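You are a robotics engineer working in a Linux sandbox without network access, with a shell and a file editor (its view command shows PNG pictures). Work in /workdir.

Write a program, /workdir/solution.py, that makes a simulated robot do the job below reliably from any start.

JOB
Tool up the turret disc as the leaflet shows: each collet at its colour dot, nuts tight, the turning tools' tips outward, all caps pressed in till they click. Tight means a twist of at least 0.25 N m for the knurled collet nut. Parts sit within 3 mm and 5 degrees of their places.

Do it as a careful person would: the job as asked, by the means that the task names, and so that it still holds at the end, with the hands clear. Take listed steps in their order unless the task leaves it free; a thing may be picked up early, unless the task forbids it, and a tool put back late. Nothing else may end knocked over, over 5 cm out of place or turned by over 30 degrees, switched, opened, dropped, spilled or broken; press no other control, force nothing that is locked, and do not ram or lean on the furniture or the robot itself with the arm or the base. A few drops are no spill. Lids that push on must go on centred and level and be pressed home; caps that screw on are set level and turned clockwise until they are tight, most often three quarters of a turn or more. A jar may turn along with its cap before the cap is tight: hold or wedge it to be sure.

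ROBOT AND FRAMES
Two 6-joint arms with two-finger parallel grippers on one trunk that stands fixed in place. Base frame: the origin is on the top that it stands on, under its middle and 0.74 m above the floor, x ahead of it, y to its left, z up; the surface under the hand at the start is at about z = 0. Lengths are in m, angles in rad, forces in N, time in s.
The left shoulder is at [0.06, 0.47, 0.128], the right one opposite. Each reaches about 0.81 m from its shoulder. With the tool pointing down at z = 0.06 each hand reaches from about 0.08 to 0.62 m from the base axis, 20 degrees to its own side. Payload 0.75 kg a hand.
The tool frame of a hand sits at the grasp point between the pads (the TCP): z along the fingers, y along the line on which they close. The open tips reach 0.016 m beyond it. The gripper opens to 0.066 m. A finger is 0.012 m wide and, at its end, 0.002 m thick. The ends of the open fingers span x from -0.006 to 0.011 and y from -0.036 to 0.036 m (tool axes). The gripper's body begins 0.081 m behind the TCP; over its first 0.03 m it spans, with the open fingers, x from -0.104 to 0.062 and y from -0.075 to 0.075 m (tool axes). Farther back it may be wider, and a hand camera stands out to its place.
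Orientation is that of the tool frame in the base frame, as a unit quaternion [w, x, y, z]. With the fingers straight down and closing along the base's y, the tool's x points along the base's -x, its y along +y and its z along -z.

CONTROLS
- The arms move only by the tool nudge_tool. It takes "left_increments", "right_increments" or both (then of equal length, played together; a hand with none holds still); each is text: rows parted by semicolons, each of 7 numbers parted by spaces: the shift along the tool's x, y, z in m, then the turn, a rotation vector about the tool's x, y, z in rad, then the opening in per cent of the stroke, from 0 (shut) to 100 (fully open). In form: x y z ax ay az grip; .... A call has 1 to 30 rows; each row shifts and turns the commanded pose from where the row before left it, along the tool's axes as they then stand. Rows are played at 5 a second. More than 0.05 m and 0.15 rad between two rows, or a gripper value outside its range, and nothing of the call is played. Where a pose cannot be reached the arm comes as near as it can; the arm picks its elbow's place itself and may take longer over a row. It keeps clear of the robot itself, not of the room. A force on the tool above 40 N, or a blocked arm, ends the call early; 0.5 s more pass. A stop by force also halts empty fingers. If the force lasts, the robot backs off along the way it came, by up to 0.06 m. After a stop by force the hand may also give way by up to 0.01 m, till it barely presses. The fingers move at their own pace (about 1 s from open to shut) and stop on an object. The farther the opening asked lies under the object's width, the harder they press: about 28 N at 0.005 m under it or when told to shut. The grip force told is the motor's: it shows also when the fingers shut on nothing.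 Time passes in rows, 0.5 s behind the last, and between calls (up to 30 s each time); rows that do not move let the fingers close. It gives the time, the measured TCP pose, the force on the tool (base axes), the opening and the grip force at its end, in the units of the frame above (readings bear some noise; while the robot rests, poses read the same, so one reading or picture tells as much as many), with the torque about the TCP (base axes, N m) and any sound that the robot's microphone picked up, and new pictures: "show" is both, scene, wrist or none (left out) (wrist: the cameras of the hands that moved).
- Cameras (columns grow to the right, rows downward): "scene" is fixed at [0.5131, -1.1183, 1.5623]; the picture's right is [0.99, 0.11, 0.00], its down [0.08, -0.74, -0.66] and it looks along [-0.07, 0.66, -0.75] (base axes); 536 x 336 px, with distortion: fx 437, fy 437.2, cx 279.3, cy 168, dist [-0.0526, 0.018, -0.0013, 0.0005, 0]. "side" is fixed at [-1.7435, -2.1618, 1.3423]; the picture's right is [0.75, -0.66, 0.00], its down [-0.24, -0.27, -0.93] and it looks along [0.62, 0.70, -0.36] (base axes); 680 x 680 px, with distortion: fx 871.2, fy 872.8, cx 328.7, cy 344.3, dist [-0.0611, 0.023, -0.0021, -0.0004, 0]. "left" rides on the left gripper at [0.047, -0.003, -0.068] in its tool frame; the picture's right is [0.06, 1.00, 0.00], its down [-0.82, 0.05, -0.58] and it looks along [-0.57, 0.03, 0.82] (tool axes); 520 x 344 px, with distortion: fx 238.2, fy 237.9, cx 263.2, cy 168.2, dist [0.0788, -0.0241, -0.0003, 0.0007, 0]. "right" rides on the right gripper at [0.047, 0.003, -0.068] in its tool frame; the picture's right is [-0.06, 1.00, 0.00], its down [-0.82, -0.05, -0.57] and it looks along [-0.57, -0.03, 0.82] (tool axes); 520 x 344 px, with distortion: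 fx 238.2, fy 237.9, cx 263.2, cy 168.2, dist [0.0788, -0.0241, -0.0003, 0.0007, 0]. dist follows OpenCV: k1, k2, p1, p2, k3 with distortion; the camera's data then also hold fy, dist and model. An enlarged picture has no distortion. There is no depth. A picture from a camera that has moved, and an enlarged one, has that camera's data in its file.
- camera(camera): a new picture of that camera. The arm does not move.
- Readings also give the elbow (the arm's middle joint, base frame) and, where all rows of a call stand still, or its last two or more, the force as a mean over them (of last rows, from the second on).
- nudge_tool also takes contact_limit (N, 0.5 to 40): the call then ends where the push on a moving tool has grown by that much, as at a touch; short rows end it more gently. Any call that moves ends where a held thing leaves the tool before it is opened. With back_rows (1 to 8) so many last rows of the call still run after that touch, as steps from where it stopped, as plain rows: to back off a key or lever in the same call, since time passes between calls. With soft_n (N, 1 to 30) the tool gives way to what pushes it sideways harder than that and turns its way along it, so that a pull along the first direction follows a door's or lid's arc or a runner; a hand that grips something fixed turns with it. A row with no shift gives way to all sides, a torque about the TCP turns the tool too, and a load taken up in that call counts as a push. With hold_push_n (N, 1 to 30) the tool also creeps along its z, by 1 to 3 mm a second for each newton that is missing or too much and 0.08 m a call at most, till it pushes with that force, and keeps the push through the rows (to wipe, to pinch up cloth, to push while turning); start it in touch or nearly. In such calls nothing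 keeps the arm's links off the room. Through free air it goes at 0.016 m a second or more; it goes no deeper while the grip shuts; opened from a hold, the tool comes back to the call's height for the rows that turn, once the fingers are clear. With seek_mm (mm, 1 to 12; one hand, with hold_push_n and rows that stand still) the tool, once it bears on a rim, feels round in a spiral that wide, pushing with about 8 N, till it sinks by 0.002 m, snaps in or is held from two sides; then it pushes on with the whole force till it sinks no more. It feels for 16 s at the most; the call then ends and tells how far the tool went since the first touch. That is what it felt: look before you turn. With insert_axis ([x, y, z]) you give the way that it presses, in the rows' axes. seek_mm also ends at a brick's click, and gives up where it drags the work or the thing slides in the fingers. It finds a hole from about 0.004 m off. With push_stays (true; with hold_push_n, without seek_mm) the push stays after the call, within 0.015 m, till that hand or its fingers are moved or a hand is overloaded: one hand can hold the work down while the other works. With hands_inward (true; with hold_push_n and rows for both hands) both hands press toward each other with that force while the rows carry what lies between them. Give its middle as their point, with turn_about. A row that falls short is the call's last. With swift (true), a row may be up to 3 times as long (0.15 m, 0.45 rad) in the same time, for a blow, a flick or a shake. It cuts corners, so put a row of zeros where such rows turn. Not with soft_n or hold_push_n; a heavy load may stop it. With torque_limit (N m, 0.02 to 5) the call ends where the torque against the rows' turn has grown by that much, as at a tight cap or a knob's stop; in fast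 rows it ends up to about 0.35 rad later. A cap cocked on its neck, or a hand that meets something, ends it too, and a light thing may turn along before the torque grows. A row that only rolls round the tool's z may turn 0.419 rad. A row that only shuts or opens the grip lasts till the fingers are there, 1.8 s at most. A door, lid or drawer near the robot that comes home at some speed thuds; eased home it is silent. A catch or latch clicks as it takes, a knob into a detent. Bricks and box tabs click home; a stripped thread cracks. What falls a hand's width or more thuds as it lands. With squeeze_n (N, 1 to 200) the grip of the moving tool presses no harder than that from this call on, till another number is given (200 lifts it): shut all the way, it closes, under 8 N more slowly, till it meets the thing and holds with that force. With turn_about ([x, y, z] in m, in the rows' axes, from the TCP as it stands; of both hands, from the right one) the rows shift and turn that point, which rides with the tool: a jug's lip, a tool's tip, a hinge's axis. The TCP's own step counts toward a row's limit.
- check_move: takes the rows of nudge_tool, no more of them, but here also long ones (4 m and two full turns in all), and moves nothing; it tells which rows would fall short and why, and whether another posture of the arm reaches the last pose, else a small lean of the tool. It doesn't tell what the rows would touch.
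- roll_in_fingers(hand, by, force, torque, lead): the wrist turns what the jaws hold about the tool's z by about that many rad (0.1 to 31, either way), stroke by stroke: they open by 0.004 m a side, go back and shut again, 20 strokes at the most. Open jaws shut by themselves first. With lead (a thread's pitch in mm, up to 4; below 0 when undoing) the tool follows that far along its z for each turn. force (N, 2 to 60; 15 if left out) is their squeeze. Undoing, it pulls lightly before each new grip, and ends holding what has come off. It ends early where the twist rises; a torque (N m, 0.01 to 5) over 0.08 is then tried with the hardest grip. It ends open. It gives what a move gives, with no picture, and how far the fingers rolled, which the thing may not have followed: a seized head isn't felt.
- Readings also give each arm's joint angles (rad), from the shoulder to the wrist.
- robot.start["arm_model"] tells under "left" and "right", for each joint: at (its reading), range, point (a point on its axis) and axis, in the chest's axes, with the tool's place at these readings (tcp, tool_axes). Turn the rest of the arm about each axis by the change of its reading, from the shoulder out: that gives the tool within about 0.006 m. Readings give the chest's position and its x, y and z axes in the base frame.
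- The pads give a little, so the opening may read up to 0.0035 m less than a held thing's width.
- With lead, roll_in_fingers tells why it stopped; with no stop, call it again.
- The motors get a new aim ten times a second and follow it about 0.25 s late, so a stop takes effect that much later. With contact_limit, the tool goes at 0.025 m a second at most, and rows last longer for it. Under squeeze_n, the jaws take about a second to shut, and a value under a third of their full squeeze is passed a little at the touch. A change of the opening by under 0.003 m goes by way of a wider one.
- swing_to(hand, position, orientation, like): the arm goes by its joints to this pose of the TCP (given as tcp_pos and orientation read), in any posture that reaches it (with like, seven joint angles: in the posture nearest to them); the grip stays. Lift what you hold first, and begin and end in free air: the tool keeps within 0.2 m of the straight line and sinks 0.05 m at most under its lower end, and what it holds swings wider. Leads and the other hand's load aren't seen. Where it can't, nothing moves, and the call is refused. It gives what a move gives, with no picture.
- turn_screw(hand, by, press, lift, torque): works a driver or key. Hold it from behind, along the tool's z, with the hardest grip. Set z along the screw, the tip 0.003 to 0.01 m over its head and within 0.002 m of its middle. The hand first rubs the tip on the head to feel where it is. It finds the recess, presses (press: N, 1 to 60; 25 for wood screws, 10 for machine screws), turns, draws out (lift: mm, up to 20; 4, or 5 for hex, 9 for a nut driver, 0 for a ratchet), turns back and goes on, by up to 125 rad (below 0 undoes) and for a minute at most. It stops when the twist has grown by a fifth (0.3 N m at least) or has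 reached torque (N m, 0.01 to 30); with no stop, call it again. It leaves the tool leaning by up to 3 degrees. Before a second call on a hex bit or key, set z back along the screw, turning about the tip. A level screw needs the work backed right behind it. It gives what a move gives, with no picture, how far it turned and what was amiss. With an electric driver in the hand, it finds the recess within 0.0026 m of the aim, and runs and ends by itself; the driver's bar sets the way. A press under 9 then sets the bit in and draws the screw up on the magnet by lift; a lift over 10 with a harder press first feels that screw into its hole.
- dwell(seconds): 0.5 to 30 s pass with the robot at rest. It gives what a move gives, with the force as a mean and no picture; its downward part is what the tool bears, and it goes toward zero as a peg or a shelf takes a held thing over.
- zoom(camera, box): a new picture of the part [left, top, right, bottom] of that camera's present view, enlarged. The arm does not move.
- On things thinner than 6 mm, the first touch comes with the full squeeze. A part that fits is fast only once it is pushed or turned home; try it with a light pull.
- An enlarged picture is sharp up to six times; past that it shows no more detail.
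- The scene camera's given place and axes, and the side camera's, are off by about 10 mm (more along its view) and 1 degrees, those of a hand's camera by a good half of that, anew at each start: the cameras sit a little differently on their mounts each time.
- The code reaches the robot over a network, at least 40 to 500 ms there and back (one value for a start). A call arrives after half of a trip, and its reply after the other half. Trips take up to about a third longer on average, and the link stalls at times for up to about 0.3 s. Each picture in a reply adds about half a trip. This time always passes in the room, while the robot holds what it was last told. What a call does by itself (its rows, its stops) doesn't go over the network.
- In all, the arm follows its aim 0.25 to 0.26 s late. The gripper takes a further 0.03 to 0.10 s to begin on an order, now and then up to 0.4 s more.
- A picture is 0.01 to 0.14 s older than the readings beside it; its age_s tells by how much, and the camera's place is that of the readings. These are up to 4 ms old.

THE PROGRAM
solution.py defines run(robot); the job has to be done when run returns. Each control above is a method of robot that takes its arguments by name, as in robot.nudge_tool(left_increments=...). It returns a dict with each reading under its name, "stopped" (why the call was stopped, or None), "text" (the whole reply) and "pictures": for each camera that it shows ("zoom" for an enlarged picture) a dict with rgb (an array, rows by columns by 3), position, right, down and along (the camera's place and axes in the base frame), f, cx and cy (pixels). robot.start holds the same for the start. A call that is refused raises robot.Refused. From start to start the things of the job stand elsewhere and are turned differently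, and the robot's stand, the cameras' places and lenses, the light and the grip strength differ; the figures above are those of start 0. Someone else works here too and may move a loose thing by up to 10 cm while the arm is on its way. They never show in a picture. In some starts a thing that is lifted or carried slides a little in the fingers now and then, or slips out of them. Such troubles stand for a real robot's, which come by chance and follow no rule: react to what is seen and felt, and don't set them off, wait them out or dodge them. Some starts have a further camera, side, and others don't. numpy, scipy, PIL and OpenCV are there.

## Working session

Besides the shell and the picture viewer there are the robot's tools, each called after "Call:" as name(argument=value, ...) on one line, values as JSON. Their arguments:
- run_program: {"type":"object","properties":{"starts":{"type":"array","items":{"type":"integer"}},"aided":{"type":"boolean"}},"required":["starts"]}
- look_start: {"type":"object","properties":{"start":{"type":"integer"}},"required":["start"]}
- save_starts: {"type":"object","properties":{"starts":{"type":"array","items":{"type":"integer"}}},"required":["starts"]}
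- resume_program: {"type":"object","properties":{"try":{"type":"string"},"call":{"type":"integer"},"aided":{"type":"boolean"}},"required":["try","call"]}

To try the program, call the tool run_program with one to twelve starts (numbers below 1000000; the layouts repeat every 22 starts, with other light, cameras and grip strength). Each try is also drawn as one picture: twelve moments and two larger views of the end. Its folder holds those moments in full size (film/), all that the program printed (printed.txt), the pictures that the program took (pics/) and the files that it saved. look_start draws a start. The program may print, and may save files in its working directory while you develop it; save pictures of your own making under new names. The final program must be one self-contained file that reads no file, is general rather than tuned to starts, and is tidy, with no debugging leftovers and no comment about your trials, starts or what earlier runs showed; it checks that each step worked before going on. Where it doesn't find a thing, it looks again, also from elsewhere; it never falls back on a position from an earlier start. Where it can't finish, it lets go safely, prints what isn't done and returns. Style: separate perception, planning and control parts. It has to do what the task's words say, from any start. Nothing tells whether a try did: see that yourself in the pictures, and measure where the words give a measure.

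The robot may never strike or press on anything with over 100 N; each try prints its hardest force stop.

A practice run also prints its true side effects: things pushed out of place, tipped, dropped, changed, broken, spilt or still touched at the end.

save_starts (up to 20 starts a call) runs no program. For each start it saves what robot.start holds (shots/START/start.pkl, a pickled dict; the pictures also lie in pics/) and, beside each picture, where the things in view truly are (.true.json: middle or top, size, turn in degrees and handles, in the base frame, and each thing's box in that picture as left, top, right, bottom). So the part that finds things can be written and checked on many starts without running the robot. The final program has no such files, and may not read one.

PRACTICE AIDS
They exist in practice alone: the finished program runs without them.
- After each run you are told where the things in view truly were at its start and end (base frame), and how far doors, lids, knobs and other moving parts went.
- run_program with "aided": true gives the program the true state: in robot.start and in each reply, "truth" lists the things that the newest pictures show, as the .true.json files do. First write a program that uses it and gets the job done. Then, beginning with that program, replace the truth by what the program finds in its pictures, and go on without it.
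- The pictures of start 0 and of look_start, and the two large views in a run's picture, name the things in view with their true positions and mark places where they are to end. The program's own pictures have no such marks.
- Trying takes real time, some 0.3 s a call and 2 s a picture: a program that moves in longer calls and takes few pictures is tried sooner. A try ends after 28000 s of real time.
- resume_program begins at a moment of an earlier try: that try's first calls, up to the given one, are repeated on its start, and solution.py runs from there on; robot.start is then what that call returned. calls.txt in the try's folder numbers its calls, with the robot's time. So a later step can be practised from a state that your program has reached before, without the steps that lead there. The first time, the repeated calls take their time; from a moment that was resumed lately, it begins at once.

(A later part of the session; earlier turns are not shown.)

```bash
cd /workdir && cat src/k_clearance.py src/l_grasps.py src/m_lookout.py
```

```text
# =============================================================================
# Planning: clearance and paths
# =============================================================================

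ROOMY = 0.03
TRAVEL_HEIGHT = 0.095


class Obstacles:
    """The table, the given (shape, pose) bodies, and tool poses that have not worked."""

    def __init__(self, bodies, table=True, setbacks=()):
        self.table, self.setbacks = table, setbacks
        self.bodies = [(shape, inverse(frame), apply(frame, shape.skin)) for shape, frame in bodies]
        self.centres = np.array([apply(frame, shape.middle) for shape, frame in bodies]).reshape(-1, 3)
        self.radii = np.array([shape.radius for shape, _ in bodies])

    def clearance(self, shape, frame):
        """The smallest gap between a shape and the obstacles, counted up to ROOMY."""
        corners, back = apply(frame, shape.corners), inverse(frame)
        gap = min(ROOMY, corners[:, 2].min()) if self.table else ROOMY
        bounds = shape.distance_to(apply(back, self.centres)) - self.radii
        for i in np.argsort(bounds):
            if bounds[i] > gap or gap < -ROOMY / 10:
                break
            other, into, skin = self.bodies[i]
            local = apply(back, skin)
            local = local[((local > shape.bounds[0] - gap) & (local < shape.bounds[1] + gap)).all(axis=1)]
            gap = min(gap, other.distance_to(apply(into, corners)).min(), shape.distance_to(local).min(initial=gap))
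        return gap

    def wariness(self, tools):
        """A cost for each tool pose that is like one that has not worked."""
        costs = np.zeros(len(tools))
        for failed in self.setbacks:
            local = inverse(failed) @ tools
            costs += 2 * ((np.linalg.norm(local[:, :3, 3], axis=1) < 0.02) & (local[:, 2, 2] > 0.95) & (local[:, 1, 1] > 0.8))
        return costs

    def clearance_along(self, moving, tools):
        """The smallest gap over some tool poses; moving lists (shape, pose in the tool)."""
        gap = ROOMY
        for tool in tools:
            for shape, frame in moving:
                gap = min(gap, self.clearance(shape, tool @ frame))
            if gap < 0:
                break
        return gap


def line(start, end, step=0.012):
    count = int(np.linalg.norm(end[:3, 3] - start[:3, 3]) / step) + 2
    return [blend(start, end, share) for share in np.linspace(0, 1, count)]


def arc(chain, start, end, step=0.06):
    """Tool poses on the way that the joints take from one pose to another."""
    a, b = chain.joints_for(start), chain.joints_for(end)
    count = int((np.abs(b - a) * (1, 1, 0.8, 0.5, 0.5, 0.3)).max() / step) + 2
    return [chain.links(q)[2] for q in np.linspace(a, b, count)]


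def raised(chain, tool, height):
    """The pose lifted, and drawn in toward the shoulder as far as the arm's length needs."""
    longest = np.clip(chain.stretch(tool), 0.935, 0.97)
    tool = shift(z=height) @ tool
    inward = unit((chain.shoulder - tool[:3, 3]) * (1, 1, 0))
    for _ in range(50):
        if chain.stretch(tool) > longest:
            tool = shift(*inward * 5 * MM) @ tool
    return tool


def plan_path(chain, obstacles, moving, start, end, lowest):
    """Waypoints, joined by joint moves, that lead from start to end with room to spare; or None.

    All but short ways keep the hand and its load above the given height.
    """
    at_ends = np.array([min(0.018, obstacles.clearance_along(moving, [tool])) for tool in (start, end)])

    def is_clear(a, b, share=1.0):
        for tool in arc(chain, a, b)[1:]:
            away = np.array([np.linalg.norm(tool[:3, 3] - place[:3, 3]) for place in (start, end)])
            need = min(0.018, *(at_ends - 0.2 * np.abs(at_ends) - MM + 0.1 * away))
            if obstacles.clearance_along(moving, [tool]) < min(need, share * need):
                return False
        return True

    def above(tool, level):
        rise = level - min(apply(tool @ frame, shape.corners)[:, 2].min() for shape, frame in moving)
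        return [raised(chain, tool, rise)] if rise > 0.01 else []

    if np.abs(chain.joints_for(start) - chain.joints_for(end)).max() < 0.2 and is_clear(start, end):
        return [end]
    for share, level in itertools.product((1, 0.4, 0.1), (lowest, 0.14, 0.19, 0.24, 0.29)):
        out, back = above(start, max(level, lowest)), above(end, max(level, lowest))
        between = (start[:3, 3] + end[:3, 3]) / 2
        upright = raised(chain, pose(between * (1, 1, 0), POINTING_DOWN[:3, :3]), level + 0.1)
        for stops in (out + back, out + [upright] + back):
            if all(is_clear(p, q, share) for p, q in zip([start] + stops, stops + [end])):
                return stops + [end]
    return None
# =============================================================================
# Planning: grasps
# =============================================================================

BACK_OFF = 0.07


class Grasp(NamedTuple):
    """A way to hold a part: the tool's pose in the part's frame, and the width that the fingers meet."""
    frame: np.ndarray
    width: float
    cost: float = 0.0
    family: tuple = ()   # the same for grasps that come from the same direction
    held: bool = False   # whether a hand has the part so just now


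class Hold(NamedTuple):
    """An arm's grasp on a part that is at a certain pose, and the opening with which it comes and goes."""
    cost: float
    chain: Chain = None
    grasp: Grasp = None
    frame: np.ndarray = None
    opening: float = 0.0

    @property
    def tool(self):
        return self.frame @ self.grasp.frame


NO_HOLD = Hold(np.inf)


def cheapest(choices):
    return min(choices, key=lambda choice: choice[0])


def pitched(height, azimuth, pitch, bite):
    """The tool, pitched from a part's axis, with its fingertips `bite` beyond a point on that axis."""
    return (shift(z=height) @ turn(UP, azimuth) @ turn(Y_AXIS, pitch) @ POINTING_DOWN
            @ shift(-PAD_X, 0, bite - TIP_Z))


@lru_cache(maxsize=None)
def grasps_of(kind):
    grasps = []
    pitches = np.union1d(np.arange(-170, 181, 10), (-25, -15, -5, 5, 15, 25))
    for band in kind.bands:
        azimuths = range(0, 360 // (kind.symmetry or 360), 360 // (band.sides or 24))
        heights = np.linspace(band.bottom + 3, band.top - 1, min(10, int((band.top - band.bottom) / 2.5) + 1))
        for height, bite, pitch in itertools.product(heights, (2.5, 6, 10), pitches):
            sine, cosine = abs(math.sin(pitch * DEG)) + 1e-6, math.cos(pitch * DEG)
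            ahead, behind = min(bite / (abs(cosine) + 1e-6), 5.5 / sine), min(16, 6.5 / sine)
            below, above = (ahead, behind) if cosine > 0 else (behind, ahead)
            low, high = max(band.bottom, height - below), min(band.top, height + above)
            if high - low < 5:
                continue
            overhang = abs((low + high) / 2 - kind.shape.middle[2] / MM) * sine
            cost = (band.cost + 2.5 * ramp(high - low, 13, 5) + 0.2 * (pitch < 0) + 0.01 * overhang
                    + sine * ramp(bite, 9, 2.5) * (0.3 if band.sides else 1.2))
            grasps += [Grasp(pitched(height * MM, azimuth * DEG, pitch * DEG, bite * MM), band.width, cost,
                             (band, azimuth, pitch)) for azimuth in azimuths]
    return grasps


def lowest_point(tools, tips_only=False):
    """How low the hand reaches at each of these poses."""
    corners = hand_shape(40).corners
    corners = corners[corners[:, 2] > 0] if tips_only else corners[ConvexHull(corners).vertices]
    return (tools[..., 2, :3] @ corners.T).min(axis=-1) + tools[..., 2, 3]


def crampedness(chain, tools):
    """A cost for fingers in the room round its own base that an arm keeps clear of."""
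    costs, near = np.zeros(len(tools)), np.linalg.norm((tools[:, :3, 3] - chain.shoulder)[:, :2], axis=1) < 0.23
    fingers = hand_shape(56).skin[hand_shape(56).skin[:, 2] > -0.06][::8]
    spots = tools[near, None, :3, 3] + fingers @ tools[near, :3, :3].swapaxes(1, 2)
    gaps = np.maximum(np.linalg.norm((spots - chain.shoulder)[..., :2], axis=-1) - 0.112, spots[..., 2] - 0.08)
    costs[near] = 8 * ramp(gaps.min(axis=1), 0.02, -0.012)
    return costs


def foot_doubt(kind, grasp, eye):
    """How far the foot of a part that is held so may be from where it is seen to be from an eye on the hand."""
    grip = inverse(grasp.frame)
    points, tangents, weights = kind.shape.seen_from(apply(grasp.frame, eye))
    points = apply(grip, points)
    weights = weights * ~finger_shape(grasp.width - 1.5).hides(eye + 3 * (points - eye), eye, MM)
    normals = unit(np.cross(points - eye, tangents @ grip[:3, :3].T))
    slopes, foot = (np.column_stack([ways[:, ::2], np.cross(spots - PAD[:3, 3], ways)[:, 1]])
                    for spots, ways in ((points, normals), (grip[None, :3, 3], np.cross(Y_AXIS, grip[None, :3, 2]))))
    information = slopes.T @ (slopes * weights[:, None]) / MM ** 2 + np.diag(1 / np.square([2 * MM, 2 * MM, 6 * DEG]))
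    return math.sqrt(foot[0] @ np.linalg.solve(information, foot[0]))


DRAWBACKS = {}


def drawbacks(chain, kind, grasp):
    """A cost for a hand that sees little of its part or comes near the rest of it; infinite where the two would meet."""
    key = chain, kind, grasp.frame.tobytes()
    if key not in DRAWBACKS and not grasp.held:
        alone, hand = Obstacles([(kind.shape, np.eye(4))], table=False), hand_shape(round(grasp.width) + 3)
        DRAWBACKS[key] = next((cost for deeper, cost in ((0, np.inf), (2.5, 0.5))
                               if alone.clearance(hand, grasp.frame @ shift(z=deeper * MM)) < 0.9 * MM), 0.0)
        if DRAWBACKS[key] < np.inf:
            doubt = max(foot_doubt(kind, grasp, apply(chain.true_mount(), (0, down, 0))) for down in (-5 * MM, 5 * MM))
            DRAWBACKS[key] += min(1.5, ramp(doubt, 0.8 * MM, 3 * MM))
    return 0.0 if grasp.held else DRAWBACKS[key]


def way_in(tool):
    return [tool @ shift(z=-back) for back in (0, 0.012, 0.028, 0.048, BACK_OFF)]


def hand_at(opening):
    return [(hand_shape(round(opening)), np.eye(4))]


class Options:
    """How well one arm can use each grasp on a part at each of some places.

    places[p] lists the poses, all alike to look at, that the part may have at place p. rise is how far
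    it travels straight up from there or down to there; floor is the level of what it stands on or in;
    lean is the cost of a tool at 45 degrees, and blind that of a camera that looks past what lies below.
    With leeway, as for a part that is already in the hand, the arm may go nearer to its limits and to things.
    """

    def __init__(self, chain, obstacles, kind, grasps, places, rise=0.0, floor=0.0, lean=0.4, blind=0.0, leeway=False):
        self.chain, self.obstacles, self.kind, self.grasps = chain, obstacles, kind, grasps
        self.places, self.rise, self.floor = np.array(places), rise, floor
        self.leeway = leeway or grasps[0].held
        self.least_gap = 0.0 if self.leeway else 1.2 * MM
        self.own = np.array([grasp.cost for grasp in grasps])
        self.rough = self.awkwardness(self.places @ np.array([grasp.frame for grasp in grasps])[:, None, None], lean, blind)
        self.bound = self.rough.min(axis=2)
        self.known = {}

    def awkwardness(self, tools, lean, blind):
        costs = np.full(tools.shape[:-2], np.inf)
        downward = (tools[..., 2, 2] < 0.2) & (tools[..., 2, 3] > -TIP_Z)
        downward[downward] = lowest_point(tools[downward], tips_only=True) > self.floor + self.least_gap
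        downward[downward] = lowest_point(tools[downward]) > self.least_gap
        tools = tools[downward]
        ends = [tools, shift(z=self.rise) @ tools, tools @ shift(z=-BACK_OFF * 0.7)]
        joints = [self.chain.joints_for(end) for end in ends]
        swings = np.max([np.abs(q - joints[0]).max(axis=-1) for q in joints], axis=0)
        strains = [self.chain.strain(end, self.kind in HOLDERS, self.leeway) for end in ends]
        costs[downward] = (np.max(strains, axis=0) + ramp(swings, 0.45, 0.9) + np.where(swings > 0.9 + 0.2 * self.leeway, np.inf, 0)
                           + lean * (np.arccos(np.clip(-tools[:, 2, 2], -1, 1)) / (45 * DEG)) ** 2
                           + blind * ramp(tools[:, 2, :3] @ self.chain.mount[:3, 2], -0.65, -0.3)
                           + self.obstacles.wariness(tools) + crampedness(self.chain, tools))
        return costs

    def best(self, i, place=0):
        """The best hold with grasp i at a place; its cost leaves out the grasp's own."""
        if (i, place) not in self.known:
            grasp, hold = self.grasps[i], NO_HOLD
            costs = self.rough[i, place] + drawbacks(self.chain, self.kind, grasp)
            for k in np.argsort(costs):
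                if costs[k] >= hold.cost - 0.1:
                    break
                frame = self.places[place, k]
                crowding, opening = self.crowding(frame @ grasp.frame, grasp.width)
                hold = cheapest([hold, Hold(costs[k] + crowding, self.chain, grasp, frame, opening)])
            self.known[i, place] = hold
        return self.known[i, place]

    def crowding(self, tool, width):
        """The cost of the hand's nearness to other things, and the opening that makes it least."""
        least = self.obstacles.clearance_along(hand_at(width), [tool])
        if least < self.least_gap:
            return np.inf, 0
        rising = line(tool, shift(z=self.rise) @ tool, 0.02)[1:]
        least = min(least, self.obstacles.clearance_along(hand_at(width), rising) + 2 * MM)
        costs = []
        for narrowness, more in enumerate((16, 8, 4) if self.leeway else (16, 8)):
            opening = min(66, round(width) + more)
            room = min(least, self.obstacles.clearance_along(hand_at(opening), way_in(tool)))
            costs.append((1.5 * ramp(room, 7 * MM, MM) + 0.6 * narrowness if room > self.least_gap else np.inf, opening))
            if room >= least:
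                break
        return min(costs)


class InHand:
    """The one option for a part that an arm already holds."""

    def __init__(self, chain, kind, grasp):
        self.chain, self.kind, self.grasps = chain, kind, [grasp._replace(cost=0.0)]
        self.own, self.bound = np.zeros(1), np.zeros((1, 1))

    def best(self, i, place=0):
        return Hold(0.0, self.chain, self.grasps[0])


def best_grasp(stages, place=0, patience=250):
    """The cost of the grasp that serves all the stages best, and its hold at each of them."""
    own = stages[0].own
    bounds = own + sum(stage.bound[:, place] for stage in stages)
    best = (np.inf, [NO_HOLD] * len(stages))
    for count, i in enumerate(np.argsort(bounds)):
        if bounds[i] >= best[0] - 0.015 * count or (count > patience and best[0] < np.inf):
            break
        cost, holds = own[i], []
        for stage in stages:
            if cost < best[0]:
                holds.append(stage.best(i, place))
                cost += holds[-1].cost
        best = cheapest([best, (cost, holds)])
    return best


def best_place(sides, costs, patience=25):
    """The cost of the place that suits all the sides best, each with a grasp of its own, and their holds."""
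    bounds = costs + sum((side.own[:, None] + side.bound).min(axis=0) for side in sides)
    best = (np.inf, [NO_HOLD] * len(sides))
    for count, place in enumerate(np.argsort(bounds)[:patience]):
        if bounds[place] >= best[0] - 0.15 * count:
            break
        results = [best_grasp([side], place) for side in sides]
        best = cheapest([best, (costs[place] + sum(cost for cost, _ in results), [holds[0] for _, holds in results])])
    return best


def shortlist(stage, allowed, count=10):
    """Good grasps from different directions that work at a stage, with its cost added to theirs."""
    bounds = np.where(allowed, stage.own + stage.bound[:, 0], np.inf)
    tries, chosen = Counter(), {}
    for i in np.argsort(bounds):
        grasp = stage.grasps[i]
        if bounds[i] == np.inf or len(chosen) == count or sum(tries.values()) > 150:
            break
        if grasp.family not in chosen and tries[grasp.family] < 8 and drawbacks(stage.chain, stage.kind, grasp) < np.inf:
            tries[grasp.family] += 1
            if stage.best(i).cost < np.inf:
                chosen[grasp.family] = grasp._replace(cost=grasp.cost + stage.best(i).cost)
    return list(chosen.values())
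# =============================================================================
# Planning: where to look from
# =============================================================================

VANTAGE_HEIGHT = 0.31


def vantage(chain, reach, azimuth=0, pitch=0, roll=0):
    """A tool pose well above everything on the table; the angles are in degrees."""
    return (shift(*chain.shoulder[:2]) @ turn(UP, azimuth * DEG) @ shift(reach, 0, VANTAGE_HEIGHT)
            @ turn(Y_AXIS, -pitch * DEG) @ turn(UP, roll * DEG) @ POINTING_DOWN)


@lru_cache(maxsize=None)
def vantages(chain):
    grid = itertools.product((0.15, 0.22, 0.3, 0.38, 0.45, 0.52), range(-105, 106, 15), (-20, -5, 10, 25), range(-90, 91, 45))
    tools = np.array([vantage(chain, *values) for values in grid])
    return tools[(chain.strain(tools) < 2) & (np.abs(tools[:, 1, 3]) < 0.72) & (tools[:, 0, 3] > 0.03)]


def working_poses(lens, disc, obstacles, count=5):
    """Tool poses close over the disc that show much of it, and are as unlike each other as may be."""
    chain, stations = lens.chain, np.array([(disc @ station(number))[:3, 3] for number in range(1, 9)])
    tools = np.array([disc @ station(number, 85, 95) @ turn(UP, roll * DEG) @ turn(Y_AXIS, pitch * DEG) @ POINTING_DOWN
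                      for number, roll, pitch in itertools.product(range(1, 9), range(0, 360, 30), (-10, 10, 30))])
    tools = np.array([tool for tool in tools[chain.strain(tools) < 2]
                      if lens.shows(lens.project(apply(inverse(tool @ chain.true_mount()), stations))).sum() >= 3
                      and obstacles.clearance(hand_shape(66), tool) > 0.025]).reshape(-1, 4, 4)
    joints, chosen = chain.joints_for(tools) * (2, 2, 2, 1, 1.5, 0.6), [0]
    while len(chosen) <= min(count, len(tools)):
        chosen.append(np.linalg.norm(joints[:, None] - joints[chosen[1:] or [0]], axis=2).min(axis=1).argmax())
    return tools[sorted(chosen[1:], key=lambda i: joints[i, 5])]


def ring_round(spot, radius):
    return spot + np.pad(regular(6, radius), ((0, 0), (0, 1)))


class Lookout:
    """Chooses poses from which a hand's camera shows some places, each time from a new side.

    lens is any view of that camera with open fingers. A place is a few points that are to be seen together.
    stale lists points that were looked from in vain.
    """

    def __init__(self, lens, places, bodies, stale=()):
        self.chain, self.places, self.bodies = lens.chain, np.array(places), bodies
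        self.obstacles = Obstacles(bodies)
        self.tools = vantages(self.chain)
        self.joints = self.chain.joints_for(self.tools)
        cameras = self.tools @ self.chain.true_mount()
        self.eyes = cameras[:, :3, 3]
        spots = (self.places.reshape(-1, 3) - self.eyes[:, None]) @ cameras[:, :3, :3]
        shown = lens.shows(lens.project(spots).reshape(-1, 2), border=14) & (spots[..., 2].ravel() > 0.1)
        offsets = self.places.mean(axis=1) - self.eyes[:, None]
        self.rays = unit(offsets)
        self.merits = (shown.reshape(len(self.tools), len(self.places), -1).all(axis=2) * self.rays[..., 2] ** 2
                       * (0.33 / np.linalg.norm(offsets, axis=-1)) ** 2)
        self.merits /= 1 + np.exp(-np.square((self.eyes[:, None] - np.reshape(stale, (-1, 3))) / 0.06).sum(axis=2)).sum(axis=1)[:, None]
        self.wanted = np.ones(len(self.places))
        self.checked = set()

    def check(self, i):
        self.checked.add(i)
        self.merits[i] *= self.obstacles.clearance(hand_shape(66), self.tools[i]) > 0.025
        for shape, frame in self.bodies:
            back = inverse(frame)
            hidden = shape.hides(apply(back, self.places.reshape(-1, 3)), apply(back, self.eyes[i]))
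            self.merits[i] *= 1 - hidden.reshape(len(self.places), -1).mean(axis=1)

    def next(self, tool):
        """The best pose to look from next, or None."""
        travel = 1 + 0.15 * np.abs(self.joints - self.chain.joints_for(tool)).max(axis=1)
        while True:
            gains = self.merits @ self.wanted / travel
            best = gains.argmax()
            if gains[best] < 0.01:
                return None
            if best in self.checked:
                break
            self.check(best)
        self.seen = self.merits[best].copy()
        self.wanted *= np.exp(-2.5 * self.seen)
        self.merits *= 1 - (self.seen > 0) * np.exp(-np.square(self.rays - self.rays[best]).sum(axis=-1) / 0.12)
        return self.tools[best]
```

```bash
cd /workdir && cat tmp/devlog.py tmp/e15.py tmp/rv.py tmp/show.py; grep -v "^ *$" runs/039_start149/dev.txt | cut -c1-220 | head -80
```

```text
import pickle, time, traceback, base64, zlib, os
np.set_printoptions(precision=1, suppress=True, linewidth=200)
LOG=[]; CALLS=[0]; STATES={}; START={}
KINDS={k.name:k for k in [DISC,PLATE,RACK,LEAFLET,MAST,ARM_BASE,*PARTS]}
_call=Link.call
def _logged(self, control, **a):
    r=_call(self, control, **a); CALLS[0]+=1
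    LOG.append((CALLS[0],control,a,{k:v for k,v in r.items() if k!='pictures'},{k:{n:x for n,x in p.items() if n!='rgb'} for k,p in r.get('pictures',{}).items()}))
    return r
Link.call=_logged
FITS=[]
def checkpoint(crew,tag=''):
    th=crew.world.things
    STATES[CALLS[0]]=dict(tag=tag,things=[(t.kind.name,{k:(th.index(v) if isinstance(v,Thing) else v) for k,v in vars(t).items() if k not in('kind','shape')}) for t in th],on_table=crew.world.on_table.copy(),
       arms=[dict(errors=a.chain.errors.copy(),gains=a.chain.camera_gains,lead=a.command.copy(),opening=a.opening,held=th.index(a.held) if a.held else None,grip=a.grip,grasp=a.grasp and tuple(a.grasp._replace(family=()))) for a in crew.arms],reply={k:v for k,v in crew.link.reply.items() if k!='pictures'})
def savelog(name='log.pkl'): open('dev.txt','w').write('\n'.join(DEV)+'\n'); pickle.dump(dict(start=START,log=LOG,states=STATES,fits=FITS),open(name,'wb'))
class _Start:
    def __init__(s,start): s.start=start
def make_crew(robot):
    if 'RESUME' not in globals():
        START.update(robot.start); START['pictures']={k:dict(p,rgb=np.zeros_like(p['rgb'])) for k,p in robot.start['pictures'].items() if k in('left','right')}
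        return Crew(robot),False
    start,n,S=pickle.loads(zlib.decompress(base64.b64decode(RESUME))); START.update(start); CALLS[0]=n
    crew=Crew(_Start(start)); crew.link.robot=robot; crew.link.reply={**start,**S['reply'],**robot.start}; crew.lowest=TRAVEL_HEIGHT
    crew.world.things=th=[Thing(KINDS[n],d['frame']) for n,d in S['things']]; crew.world.on_table=S['on_table']
    for t,(n,d) in zip(th,S['things']):
        vars(t).update(d)
    for a,d in zip(crew.arms,S['arms']):
        a.chain.errors=d['errors']; a.chain.camera_gains=d['gains']; a.chain.calibrated=True; a.lens.relocate(); a.command=d['lead']; a.opening=d['opening']; a.grip=d['grip']; a.grasp=d.get('grasp') and Grasp(*d['grasp']); a.held=None if d['held'] is None else th[d['held']]
    return crew,True
def note(view,things,tag):
    im=view.rgb[:,:,::-1].copy()
    for k,(shape,F) in enumerate(things):
        _,px,_,_=outline_in(view,shape,inverse(view.frame)@F)
        for u,v in px: cv2.circle(im,(int(round(u)),int(round(v))),0,[(0,0,255),(0,255,255),(255,0,255)][k%3],-1)
    cv2.imwrite('n%04d_%s.png'%(CALLS[0],tag),im)
def said(r): return ' / '.join(l for l in r['text'].split('\n') if not l.startswith(('left_','right_','chest','t:','left joints','right joints')))

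def mm(v): return np.round(np.asarray(v)/MM,1)
def tw(T): v=untwist(T); return np.r_[v[:3]/MM,v[3:]/DEG].round(1)
DEV=[]
def say(*a):
    DEV.append(' '.join(map(str,('[%d]'%CALLS[0],*a))))
def desc(h):
    if h.chain is None: return '-'
    G=h.grasp.frame; return '%s p%d h%.0f w%d c%.1f o%d'%(h.chain.side[0],angle_between(G[:3,2],-UP)/DEG*(1 if G[2,0]>=0 else -1),apply(G,(PAD_X,0,TIP_Z))[2]*1000,h.grasp.width,h.cost,h.opening)
def hook(owner,name):
    def deco(f):
        old=getattr(owner,name) if owner else globals()[name]
        new=lambda *a,**k: f(old,*a,**k)
        if owner: setattr(owner,name,staticmethod(new) if isinstance(vars(owner)[name],staticmethod) else new)
        else: globals()[name]=new
    return deco
@hook(None,'sight_resting')
def _(old,world,view,thing):
    sc,F=old(world,view,thing); note(view,[(thing.shape,F)],'pre'); FITS.append((CALLS[0],'pre',F,thing.kind.name)); say(' pre %.2f'%sc,mm(apply(F,thing.shape.middle)-thing.middle)); return sc,F
@hook(None,'sight_held')
def _(old,views,shape,grip):
    sc,g=f=old(views,shape,grip); view=views[-1]; F=view.frame@inverse(view.chain.true_mount())@g; note(view,[(shape,F)],'held')
    FITS.append((CALLS[0],'held',F)); say(' held %.2f'%sc,mm(apply(g,shape.middle)-apply(grip,shape.middle)),rotvec(g[:3,:3]@grip[:3,:3].T)/DEG); return f
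@hook(None,'sight_fixed')
def _(old,world,view,thing,frame,reach):
    f=old(world,view,thing,frame,reach); note(view,[(thing.shape,f.frame)]+[(t.shape,t.frame) for t in world.things if t.frame[2,3]>.06 and t.kind in PARTS and not t.fitted],'seat')
    say(' seat %s %.2f/%d'%(thing.kind.name,f.support,f.seen),mm(apply(f.frame,thing.shape.middle)-apply(frame,thing.shape.middle))); return f
@hook(None,'sight_offered')
def _(old,view,thing,*a):
    f=old(view,thing,*a); note(view,[(thing.shape,f.frame)],'offer'); say(' offer %.2f/%d'%(f.support,f.seen),mm(apply(f.frame,thing.shape.middle)-thing.middle)); return f
@hook(Handler,'pick')
def _(old,s,thing,hold): say('pick',thing.kind.name,mm(thing.middle),'up %.1f'%thing.frame[2,2],desc(hold)); return old(s,thing,hold)
@hook(Handler,'grab')
def _(old,s,arm,thing,grasp):
    old(s,arm,thing,grasp); say(' grabbed gap %.1f'%arm.gap,tw(inverse(thing.frame@grasp.frame)@arm.tool))
@hook(Handler,'set_down')
def _(old,s,hold): checkpoint(s.crew,'set'); say('set down',mm(hold.frame[:3,3]),'up %.1f'%hold.frame[2,2],desc(hold)); return old(s,hold)
@hook(Handler,'hand_over')
def _(old,s,a,b): checkpoint(s.crew,'over'); say('hand over',mm(a.frame[:3,3]),desc(a),'|',desc(b)); return old(s,a,b)
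@hook(Fitter,'insert')
def _(old,s,hold): checkpoint(s.crew,'ins'); say('insert',s.step,desc(hold)); return old(s,hold)
@hook(Fitter,'tighten')
def _(old,s,nut): checkpoint(s.crew,'screw'); return old(s,nut)
@hook(Job,'persist')
def _(old,s,what,attempt):
    checkpoint(s.crew,str(what)); say('==',what,'t=%.0f'%s.crew.link.reply['t'],'real %.0f'%(time.time()-BEGUN)); savelog(); return old(s,what,attempt)
class Abort(BaseException): pass
BUDGET=[2400,14]; TROUBLES=[]; BEGUN=time.time()
import signal
def _alarm(*a): raise Abort('no call for long')
signal.signal(signal.SIGALRM,_alarm); signal.alarm(400)
@hook(Job,'recover')
def _(old,s,trouble):
    TROUBLES.append(trouble); say('TROUBLE',trouble); checkpoint(s.crew,'trouble')
    if len(TROUBLES)>BUDGET[1]: raise Abort()
    return old(s,trouble)
@hook(Link,'call')
def _(old,s,control,**a):
    if len(LOG)>BUDGET[0] or time.time()-BEGUN>6000: raise Abort()
    signal.alarm(400)
    r=old(s,control,**a)
    if r.get('heard') or r.get('stopped'): say('   ',r.get('heard') or '',(r.get('stopped') or '')[:70])
    return r
TRACE=[]
@hook(Arm,'send')
def _(old,s,*a,**k):
    r=old(s,*a,**k)
    if s.held: TRACE.append((s.held.frame.copy(),s.force[2]))
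    return r
@hook(Fitter,'lower')
def _(old,s,arm,probe):
    del TRACE[:]; ok=old(s,arm,probe); T=s.error@s.place; ax=np.array([np.cross(arm.tool[:3,1],UP),arm.tool[:3,1],UP])
    rows=['%.1f,%.1f,%.0f'%tuple(ax@(F-T)[:3,3]/MM)+('(%.0fN)'%l if l>4 else '') for F,l in TRACE if (F-T)[2,3]<(s.step.entry+s.step.over+20)*MM]
    say(' lower',ok,probe,' '.join(rows)); return ok
@hook(Fitter,'sight_seat')
def _(old,s,arm): s.error=old(s,arm); return s.error
@hook(None,'sight_seated')
def _(old,world,views,thing,guesses,floor):
    sc,F=old(world,views,thing,guesses,floor); note(views[0],[(thing.shape,F)],'done'); FITS.append((CALLS[0],'done',F,thing.kind.name))
    say(' done %.2f'%sc,mm(apply(F,thing.shape.middle)-apply(guesses[1],thing.shape.middle)),'tilt %.1f'%(angle_between(F[:3,2],UP)/DEG)); return sc,F
@hook(Arm,'move')
def _(old,s,*a,**k):
    h=heading(s.tool); r=old(s,*a,**k)
    if 'torque_limit' in k: say('  stroke %.0f tz %.2f'%(wrap(heading(s.tool)-h)/DEG,s.torque[2]),s.force,'gap %.1f'%s.gap,mm(s.tool[:3,3]))
    return r
@hook(Fitter,'wrench')
def _(old,s,arm,nut,friction):
    n=len(LOG); ok=old(s,arm,nut,friction); say('  wrench',ok,'friction %.2f'%friction,' '.join('%.2f'%c[3][arm.side+'_wrist_torque'][2] for c in LOG[n:])); return ok
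_run=run
def run(robot):
    START.update(robot.start); START['pictures']={k:dict(p,rgb=np.zeros_like(p['rgb'])) for k,p in robot.start['pictures'].items() if k in('left','right')}
    try: _run(robot)
    except (Exception,Abort): traceback.print_exc(limit=-2)
    signal.alarm(0); savelog(); print('calls',CALLS[0],'troubles',len(TROUBLES),'MB',__import__('resource').getrusage(0).ru_maxrss//1024,'real %.0f'%(time.time()-BEGUN))
exec(open('/workdir/tmp/dev.py').read())
KINDS={k.name:k for k in [DISC,PLATE,RACK,LEAFLET,MAST,ARM_BASE,*PARTS]}
class Run:
    def __init__(s,name):
        s.dir='/workdir/runs/'+name; s.D=D=pickle.load(open(s.dir+'/log.pkl','rb'))
        files=sorted((f for f in glob.glob(s.dir+'/pics/*.png') if int(os.path.basename(f).split('_')[0])>0),key=lambda f:int(os.path.basename(f).split('_')[0]))
        calls=[c for c in D['log'] if c[4]]; files=files[len(files)-len(calls):] if len(files)>len(calls) and D['log'][0][0]>1 else files
        s.files={c[0]:f for c,f in zip(calls,files)}; s.log={c[0]:c for c in D['log']}
        s.chains={k:Chain(D['start'],k) for k in('left','right')}
        if D['states']:
            for c,d in zip(s.chains.values(),list(D['states'].values())[-1]['arms']): c.errors=d['errors']; c.camera_gains=d['gains']; c.calibrated=True
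    def reply(s,n):
        r=dict(s.D['start'])
        for k in range(n-6,n+1):
            if k in s.log: r.update(s.log[k][3])
        return r
    def side(s,n): return s.log[n][2]['camera']
    def view(s,n):
        c=s.log[n]; p=dict(list(c[4].values())[0],rgb=cv2.imread(s.files[n])[:,:,::-1].copy())
        return HandView(p,s.chains[s.side(n)],s.reply(n))
    def tool(s,n,side=None):
        c=s.chains[side or s.side(n)]; r=c.read_tool(s.reply(n)); return c.true_tool(r)
    def state(s,n): return s.D['states'][max(k for k in s.D['states'] if k<=n)]
    def world(s,n):
        S=s.state(n); W=World(s.chains.values()); W.things=[Thing(KINDS[k],d['frame']) for k,d in S['things']]; W.on_table=S['on_table']
        for t,(k,d) in zip(W.things,S['things']): vars(t).update(d)
        return W
    def notes(s,tag): return sorted(int(os.path.basename(f)[1:5]) for f in glob.glob(s.dir+'/n*_%s.png'%tag))
    def held(s,n):
        S=s.state(n); a=S['arms'][s.side(n)=='right']
        return (KINDS[S['things'][a['held']][0]],a['grip'],a['grasp']) if a['held'] is not None else (None,None,None)
def big(view,items,scale=2,crop=None):
    im=(np.clip((view.rgb[:,:,::-1]/255.)**0.6,0,1)*255).astype(np.uint8)
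    im=cv2.resize(im,None,fx=scale,fy=scale,interpolation=cv2.INTER_CUBIC)
    for k,(shape,F) in enumerate(items):
        for u,v in (outline_in(view,shape,inverse(view.frame)@F)[1]+.5)*scale-.5: cv2.circle(im,(int(round(u)),int(round(v))),1,[(0,0,255),(0,255,255),(255,0,255)][k%3],-1)
    return im
import sys,glob,cv2,numpy as np
run=sys.argv[1]; ims=[]
for n in sys.argv[3:]:
    f=glob.glob('/workdir/runs/%s/n%04d_*.png'%(run,int(n)))[0]
    im=(np.clip((cv2.imread(f)/255.)**0.7,0,1)*255).astype(np.uint8); im=cv2.resize(im,None,fx=1.25,fy=1.25,interpolation=cv2.INTER_CUBIC)
    cv2.putText(im,f.split('/')[-1][1:-4],(4,16),0,0.55,(0,255,255),2); ims.append(im)
nc=int(sys.argv[2]); h=max(i.shape[0] for i in ims); w=max(i.shape[1] for i in ims)
ims=[np.pad(i,((0,h-i.shape[0]),(0,w-i.shape[1]),(0,0))) for i in ims]
while len(ims)%nc: ims.append(np.zeros_like(ims[0]))
cv2.imwrite('/workdir/tmp/v.png',np.vstack([np.hstack(ims[i:i+nc]) for i in range(0,len(ims),nc)]))
[0] == the survey t=0 real 0
[215] == the orange cap in the middle t=535 real 516
[215] pick orange cap [439.2 361.3  49.7] up 1.0 l p0 h12 w52 c0.0 o66
[217]  pre 0.80 [-0.7  0.2  0.4]
[224]  grabbed gap 50.5 [ 1.  -0.   0.9 -0.2  0.6 -0.4]
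[228] insert the orange cap in the middle l p0 h11 w52 c0.0 o66
[230]  held 0.60 [ 0.3  0.3 -0.3] [ 0.1 -0.1  0. ]
[232]  seat disc 0.63/220 [1.  0.1 0.5]
[240]  lower True (0.3, 0) -0.2,0.1,28 0.8,0.8,24(4N) 0.1,0.3,20 1.1,0.7,16 -0.0,0.3,12 0.2,0.4,10(4N) -0.5,0.0,6 0.2,-0.0,2
[242]     snap 
[249] == the blue cap at station 3 t=585 real 547
[249] pick blue cap [250.5 275.8  14. ] up 1.0 l p-4 h14 w32 c0.0 o48
[251]  pre 0.87 [ 0.5  0.2 -0.3]
[258]  grabbed gap 30.2 [ 0.1  0.5  0.6 -0.6  0.4 -0.4]
[262] insert the blue cap at station 3 l p-4 h13 w32 c0.2 o48
[264]  held 0.67 [-0.   0.3  0.6] [ 0.4 -0.3 -0. ]
[266]  seat disc 0.68/99 [ 1.1  0.  -0.2]
[279]  lower True (0.3, 0) 1.6,0.6,30 0.4,0.2,24 -0.1,0.2,21 1.2,0.7,20 -0.5,0.3,15 0.4,0.6,15 0.9,0.7,14 -0.3,0.3,11 0.4,0.7,10 0.6,0.4,8 0.8,0.4,4(5N) 0.6,0.5,1(5N)
[280]     snap 
[287] == the blue cap at station 6 t=620 real 573
[287] pick blue cap [219.5 387.9  12.8] up 1.0 l p0 h14 w32 c0.0 o48
[289]  pre 0.87 [-0.2  0.3  0.4]
[295]  grabbed gap 30.2 [ 0.2  0.6 -0.1 -0.3  0.  -0.5]
[299] insert the blue cap at station 6 l p0 h14 w32 c0.1 o48
[301]  held 0.67 [-0.1  0.3 -0.4] [-0.1  0.1 -0. ]
[303]  seat disc 0.67/104 [0.1 0.3 0.6]
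[314]  lower True (0.3, 0) 1.1,-1.5,31 0.4,-0.2,26 0.4,0.3,23 1.0,-0.6,21 1.1,-1.1,18 0.6,-0.1,14 -0.6,0.1,12 0.2,-0.5,10(5N) 0.5,-0.2,5 0.5,-0.2,1(7N)
[315]     snap 
[321] == the blue cap at station 8 t=654 real 599
[321] pick blue cap [199.6 132.8  12.7] up 1.0 l p0 h14 w32 c0.0 o48
[323]  pre 0.89 [0.4 0.9 0.1]
[329]  grabbed gap 30.2 [-0.5  0.4 -0.  -0.1 -0.2 -0.3]
[333] insert the blue cap at station 8 l p0 h14 w32 c0.1 o48
[335]  held 0.65 [0.  0.3 0.4] [ 0.2  0.3 -0. ]
[337]  seat disc 0.60/276 [0.9 0.6 0.6]
[342]  lower False (0.3, 0) -3.3,-0.9,24 -1.2,-0.3,19 1.5,0.9,16 4.5,0.7,15 2.1,0.8,12
[347]  held 0.65 [-0.1  0.3 -0. ] [ 0.  -0.3 -0. ]
[349]  seat disc 0.55/291 [0.9 0.3 0.8]
[356]  lower False (0.3, 0) 0.3,-0.1,28 0.2,0.2,25 2.0,-0.1,21 -0.3,0.1,16 -0.3,0.3,13 0.4,0.1,10(8N) 0.3,-0.1,9(16N)
[362]  held 0.66 [0.  0.3 0. ] [ 0.1  0.  -0. ]
[364]  seat disc 0.58/293 [0.9 0.4 0.8]
[373]  lower True (-1, 0) -1.4,-0.2,29 -0.5,-0.2,25 -1.1,0.0,22 -1.2,0.6,18(4N) -0.9,0.8,14(4N) -1.2,0.9,12(4N) -0.6,0.6,9(5N) -0.5,0.2,4 -0.6,-0.2,2(4N)
[374]     snap 
[380] == the collet holder at station 4 t=707 real 640
[385]  done 0.19 [0.3 0.2 4.4] tilt 1.0
[662] == clearing the hands t=1406 real 1233
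```

```bash
cd /workdir && ls runs/039_start149 | grep -v "^n0" ; cat runs/039_start149/printed.txt | head; ls runs/039_start149/film; cat src/c_view.py | sed -n 1,135p
```

```text
calls.txt
dev.txt
film
film.png
log.pkl
pics
printed.txt
solution.py
Stopped: no collet holder was found
Not done: the collet holder at station 4; the collet holder at station 2; the collet holder at station 7; the turning holder at station 5; the turning holder at station 1; the red collet at station 2; the yellow collet at station 4; the green collet at station 7; the spot drill at station 2; the twist drill at station 4; the reamer at station 7; the nut at station 7; the nut at station 4; the nut at station 2; the facing tool at station 1; the threading tool at station 5
calls 664 troubles 0 MB 307 real 1247
00_0s.png
01_54s.png
02_97s.png
03_127s.png
04_193s.png
05_307s.png
06_448s.png
07_620s.png
08_871s.png
09_1038s.png
10_1219s.png
11_1430s.png
# =============================================================================
# Perception: pictures and edge fitting
# =============================================================================

COLOURS = ["table", "grey", "white", "steel", "black", "red", "orange", "yellow", "gold", "green", "blue"]
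TABLE_COLOUR = np.array([70, 112, 113], np.float32)


def as_bytes(layers):
    """Maps of values from 0 to 1, stacked and scaled to 255."""
    return np.array([cv2.convertScaleAbs(layer, alpha=255) for layer in layers])


class View:
    """A picture with its lens; frame is the camera's pose (right, down, along)."""

    def __init__(self, picture):
        self.rgb = np.ascontiguousarray(picture["rgb"], np.uint8)
        self.height, self.width = self.rgb.shape[:2]
        self.focal = np.array([picture["f"], picture.get("fy", picture["f"])], float)
        self.centre = np.array([picture["cx"], picture["cy"]], float)
        self.dist = np.array(picture.get("dist", np.zeros(5)), float)
        axes = np.column_stack([picture["right"], picture["down"], picture["along"]])
        self.frame = pose(picture["position"], Rotation.from_matrix(axes).as_matrix())
        self.blocked = np.zeros((self.height, self.width), bool)
        self.gains = np.ones(3, np.float32)

    @property
    @lru_cache(maxsize=10)
    def tones(self):
        return cv2.GaussianBlur(cv2.LUT(self.rgb, np.log(np.arange(256, dtype=np.float32) + 25)), (0, 0), 0.7)

    def project(self, points):
        """Pixels of points that are given in the camera's frame."""
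        xy = points[..., :2] / np.maximum(points[..., 2:], 1e-3)
        x, y = xy[..., 0], xy[..., 1]
        k1, k2, p1, p2, _ = self.dist
        r2 = np.minimum(x * x + y * y, 2.5)
        scale = 1 + k1 * r2 + k2 * r2 * r2
        bent = np.stack([x * scale + 2 * p1 * x * y + p2 * (r2 + 2 * x * x),
                         y * scale + 2 * p2 * x * y + p1 * (r2 + 2 * y * y)], axis=-1)
        return bent * self.focal + self.centre

    def pixels(self, points):
        return self.project(apply(inverse(self.frame), points))

    def rays(self, pixels):
        """Directions in the camera's frame, scaled to unit depth."""
        lens = np.array([[self.focal[0], 0, self.centre[0]], [0, self.focal[1], self.centre[1]], [0, 0, 1]])
        xy = cv2.undistortPoints(np.asarray(pixels, float).reshape(-1, 1, 2), lens, self.dist)[:, 0]
        return np.column_stack([xy, np.ones(len(xy))])

    def on_level(self, pixels, z):
        """Where the rays through the pixels meet the level plane at height z."""
        rays = self.rays(pixels) @ self.frame[:3, :3].T
        eye = self.frame[:3, 3]
        return eye + rays * ((z - eye[2]) / np.minimum(rays[:, 2], -1e-3))[:, None]

    def shows(self, pixels, border=2):
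        u, v = np.rint(np.clip(pixels, -1e4, 1e4)).astype(int).T
        inside = (u >= border) & (v >= border) & (u < self.width - border) & (v < self.height - border)
        return inside & ~self.blocked[np.clip(v, 0, self.height - 1), np.clip(u, 0, self.width - 1)]

    @cached_property
    def grain(self):
        """The edge strength that plain surfaces show."""
        steps = np.linalg.norm(self.tones[::3, 2:] - self.tones[::3, :-2], axis=2)[~self.blocked[::3, 1:-1]] / 2
        return max(0.008, 1.3 * np.median(steps))

    def edge_profiles(self, pixels, normals, reach):
        """Edge strength along each normal, from -reach to reach pixels."""
        steps = np.arange(-reach - 1, reach + 2)[None, :, None]
        total = 0
        for aside in (-1.2, 0, 1.2):
            spots = pixels[:, None] + steps * normals[:, None] + aside * (normals[:, ::-1] * (1, -1))[:, None]
            total = total + cv2.remap(self.tones, spots.astype(np.float32), None, cv2.INTER_LINEAR,
                                      borderMode=cv2.BORDER_REPLICATE)
        return np.linalg.norm(total[:, 2:] - total[:, :-2], axis=2) / 6

    def edge_evidence(self):
        """For each of eight directions, how surely an edge runs that way at each pixel."""
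        smooth = cv2.GaussianBlur(self.tones, (0, 0), 0.7)
        dx, dy = cv2.Sobel(smooth, -1, 1, 0) / 8, cv2.Sobel(smooth, -1, 0, 1) / 8
        xx, yy, xy = (dx * dx).sum(2), (dy * dy).sum(2), (dx * dy).sum(2)
        strength = np.sqrt(xx + yy)
        direction = 0.5 * np.arctan2(2 * xy, xx - yy)
        floor = 1.3 * self.grain
        quality = np.clip((strength - floor) / (strength + floor), 0, 1) * ~self.blocked
        return [quality * np.cos(direction - k * math.pi / 8) ** 8 for k in range(8)]

    @property
    @lru_cache(maxsize=24)
    def edge_maps(self):
        """The edge evidence, blurred as suits a search among far things."""
        blur = max(1.0, self.focal[0] / 300)
        return as_bytes(cv2.GaussianBlur(layer, (0, 0), blur) * blur ** 0.7 for layer in self.edge_evidence())

    def wide_edge_maps(self, radius):
        """The edge evidence, widened by so many pixels to either side."""
        kernel = cv2.getStructuringElement(cv2.MORPH_ELLIPSE, (2 * int(radius) + 1,) * 2)
        return as_bytes(cv2.GaussianBlur(cv2.dilate(cv2.GaussianBlur(layer, (0, 0), 1), kernel), (0, 0), radius)
                        for layer in self.edge_evidence())

    def box_round(self, pixels, most_zoom):
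        """A part of the picture, of its own proportions, that holds the pixels."""
        size = np.array([self.width, self.height])
        low, high = pixels.min(axis=0) - 4, pixels.max(axis=0) + 4
        span = size * np.clip(((high - low) / size).max(), 1 / most_zoom, 1)
        corner = np.clip((low + high - span) / 2, 0, size - span)
        return [int(value) for value in (*corner, *(corner + span))]

    def silhouette(self, solid, frame, floor):
        """Corner pixels of the area that a solid covers above a level, or None if it is out of sight."""
        spots = apply(frame, solid.skin)
        spots = apply(inverse(self.frame), spots[spots[:, 2] > floor])
        spots = spots[np.abs(spots[:, :2]).max(axis=1) < 3 * spots[:, 2]]
        return cv2.convexHull(np.rint(self.project(spots)).astype(np.int32)) if len(spots) > 2 else None

    def paint(self, bodies, floor=-np.inf):
        """A picture of the colour numbers that these (shape, pose) would show; 0 where there is none."""
        canvas = np.zeros((self.height, self.width), np.uint8)
        for shape, frame in bodies:
            eye = apply(inverse(frame), self.frame[:3, 3])
            for solid in sorted(shape.solids, key=lambda s: -(s.normals @ eye - s.offsets).max()):
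                corners = self.silhouette(solid, frame, floor)
                if corners is not None:
                    cv2.fillConvexPoly(canvas, corners, COLOURS.index(solid.colour))
        return canvas

    def table_colour(self):
        hue, saturation, value = cv2.split(cv2.cvtColor(self.rgb, cv2.COLOR_RGB2HSV))
        return self.rgb[(abs(hue - 90.0) < 12) & (saturation > 60) & (value > 50) & ~self.blocked]

    def coloured(self, name):
        """The pixels that may be of a colour."""
```

```bash
cd /workdir && sed -n 135,230p src/c_view.py; cat tmp/t93.py
```

```text
        """The pixels that may be of a colour."""
        return self.colour_bits & (1 << COLOURS.index(name)) > 0

    @cached_property
    def colour_bits(self):
        rgb = cv2.GaussianBlur(self.rgb, (0, 0), 0.7) * self.gains
        hsv = cv2.cvtColor(np.clip(rgb, 0, 255).astype(np.uint8), cv2.COLOR_RGB2HSV)
        hue, saturation, value = cv2.split(hsv)
        table = (hue > 80) & (hue < 99) & (saturation > 62) & (value > 38)
        pale = saturation < 62
        yellow = (hue > 16) & (hue < 36) & (saturation > 110) & (value > 45)
        masks = {"table": table, "yellow": yellow, "gold": yellow,
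                 "red": ((hue < 6) | (hue > 172)) & (saturation > 110) & (value > 60),
                 "orange": (hue >= 6) & (hue <= 16) & (saturation > 140) & (value > 80),
                 "green": (hue > 54) & (hue < 78) & (saturation > 95) & (value > 45),
                 "blue": (hue > 101) & (hue < 125) & (saturation > 105) & (value > 55),
                 "black": ~table & (value < 92) & ((saturation < 105) | (value < 45)),
                 "white": pale & (value > 125), "grey": pale & (value > 55), "steel": pale & (value > 55)}
        return sum(masks[name].astype(np.uint16) << number for number, name in enumerate(COLOURS))


class HandView(View):
    """A hand camera's picture, placed by the arm's calibration, with the fingers masked out."""

    def __init__(self, picture, chain, reply):
        super().__init__(picture)
        self.chain = chain
        self.reading = chain.read_tool(reply)
        self.gap = reply[chain.side + "_finger_gap"]
        self.relocate()

    def relocate(self):
        self.frame = self.chain.true_camera(self.reading)
        self.gains = self.chain.camera_gains
        fingers = self.paint([(finger_shape(round(self.gap / MM, 1)), self.frame @ inverse(self.chain.true_mount()))])
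        margin = int(self.focal[0] / (110 if self.chain.calibrated else 22))
        self.blocked = cv2.dilate(fingers, np.ones((2 * margin + 1, 2 * margin + 1))) > 0
        self.__dict__.pop("colour_bits", None)

    def on_hand(self):
        """The same view, placed in the tool's frame."""
        view = copy.copy(self)
        view.frame = self.chain.true_mount()
        return view


def outline_in(view, shape, in_camera, others=()):
    """The shape's visible edge points with their pixels, picture normals and weights.

    others lists (shape, pose in the camera) of things that may stand in the way.
    """
    points, tangents, weights = shape.seen_from(inverse(in_camera)[:3, 3])
    spots = apply(in_camera, points)
    pixels = view.project(spots)
    steps = view.project(apply(in_camera, points + tangents * 1e-4)) - pixels
    keep = view.shows(pixels) & (spots[:, 2] > 0.01)
    middle = apply(in_camera, shape.middle)
    for other, frame in others:
        centre = apply(frame, other.middle)
        nearest = middle * np.clip(centre @ middle / (middle @ middle), 0, 1)
        if np.linalg.norm(centre - nearest) < other.radius + shape.radius:
            back = inverse(frame)
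            keep[keep] = ~other.hides(apply(back, spots[keep]), back[:3, 3])
    return points[keep], pixels[keep], unit(steps[keep, ::-1] * (1, -1)), weights[keep]


def outline_scores(view, maps, shape, frame, moves):
    """How much of the shape's outline lies on a view's edge maps after each of some shifts, and how much there is."""
    into = inverse(view.frame)
    points, _, normals, weights = outline_in(view, shape, into @ frame)
    some = slice(None, None, len(points) // 60 + 1)
    u, v = np.rint(view.project(apply(into @ frame, points[some]) + (moves @ into[:3, :3].T)[:, None])).astype(int).T
    bins = np.rint(np.arctan2(normals[some, 1:], normals[some, :1]) * 8 / math.pi).astype(int) % 8
    return weights[some] @ maps[bins, v.clip(0, view.height - 1), u.clip(0, view.width - 1)] / 255, weights[some].sum()


def match_edges(view, shape, in_camera, reach, others=()):
    """For each visible edge point, the picture's best edge within reach pixels.

    Returns the points, their normals, the matched pixels, the matches' weights
    and the points' own weights.
    """
    points, pixels, normals, weights = outline_in(view, shape, in_camera, others)
    if not len(points):
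        return points, normals, pixels, weights, weights
    reach = max(2, int(round(reach)))
    strength = view.edge_profiles(pixels, normals, reach + 1)
    left, middle, right = strength[:, :-2], strength[:, 1:-1], strength[:, 2:]
    offsets = np.arange(-reach, reach + 1)
    quality = np.clip((middle - view.grain) / (middle + view.grain), 0, 1) * ((middle >= left) & (middle > right))
    best = np.argmax(quality * np.exp(-0.5 * (offsets / (0.7 * reach)) ** 2), axis=1)
    pick = np.arange(len(points)), best
    fine = 0.5 * (left - right)[pick] / np.minimum((left - 2 * middle + right)[pick], -1e-6)
    found = pixels + normals * (offsets[best] + np.clip(fine, -0.5, 0.5))[:, None]
    return points, normals, found, weights * quality[pick] * view.shows(found), weights
exec(open('/workdir/tmp/rv.py').read())
import resource
rss=lambda:resource.getrusage(resource.RUSAGE_SELF).ru_maxrss/1024
print('base',rss())
R=Run(sys.argv[1]); n=sorted(R.D['states'])[1]; full=R.world(n); W=R.world(n); W.things=[t for t in W.things if t.kind in (MAST,ARM_BASE,DISC)]
wide=[R.view(k) for k in sorted(R.files) if k<n and R.log[k][1]=='camera']; close=[R.view(k) for k in sorted(R.files) if k<n and R.log[k][1]=='zoom']
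print(len(wide),len(close),rss()); t0=time.time()
for k in (LEAFLET,PLATE,RACK): Search(W,wide).find([k])
print('fixtures',rss(),time.time()-t0)
miss=lambda kinds:list((Counter(kinds)-Counter(t.kind for t in W.things)).elements())
Search(W,close[:6]).find_racked(miss(RACKED),W.all_of(RACK)[0]); print('rack',rss(),time.time()-t0,len(miss(PARTS)))
f,_=Search(W,wide).find(miss(PARTS)); print('wide',rss(),time.time()-t0,len(miss(PARTS))); W.things=[t for t in W.things if t not in f]
Search(W,close).find(miss(PARTS)); print('close',rss(),time.time()-t0,len(miss(PARTS)))
del wide,close
C=list(R.chains.values()); disc=W.all_of(DISC)[0].frame
for step in STEPS:
    c=[t for t in W.all_of(step.kind) if not t.fitted]
    if c:
        th,route=choose_part(W,C,step,c); a=rss()
        r=Router(W,C,step,th); t1=time.time(); [r.by_air(s) for s in r.picks]; print(step.kind.name,len(grasps_of(step.kind)),'%d %d %.0fs'%(a,rss(),time.time()-t1),end='; '); th.frame=disc@step.place; th.fitted=True
```

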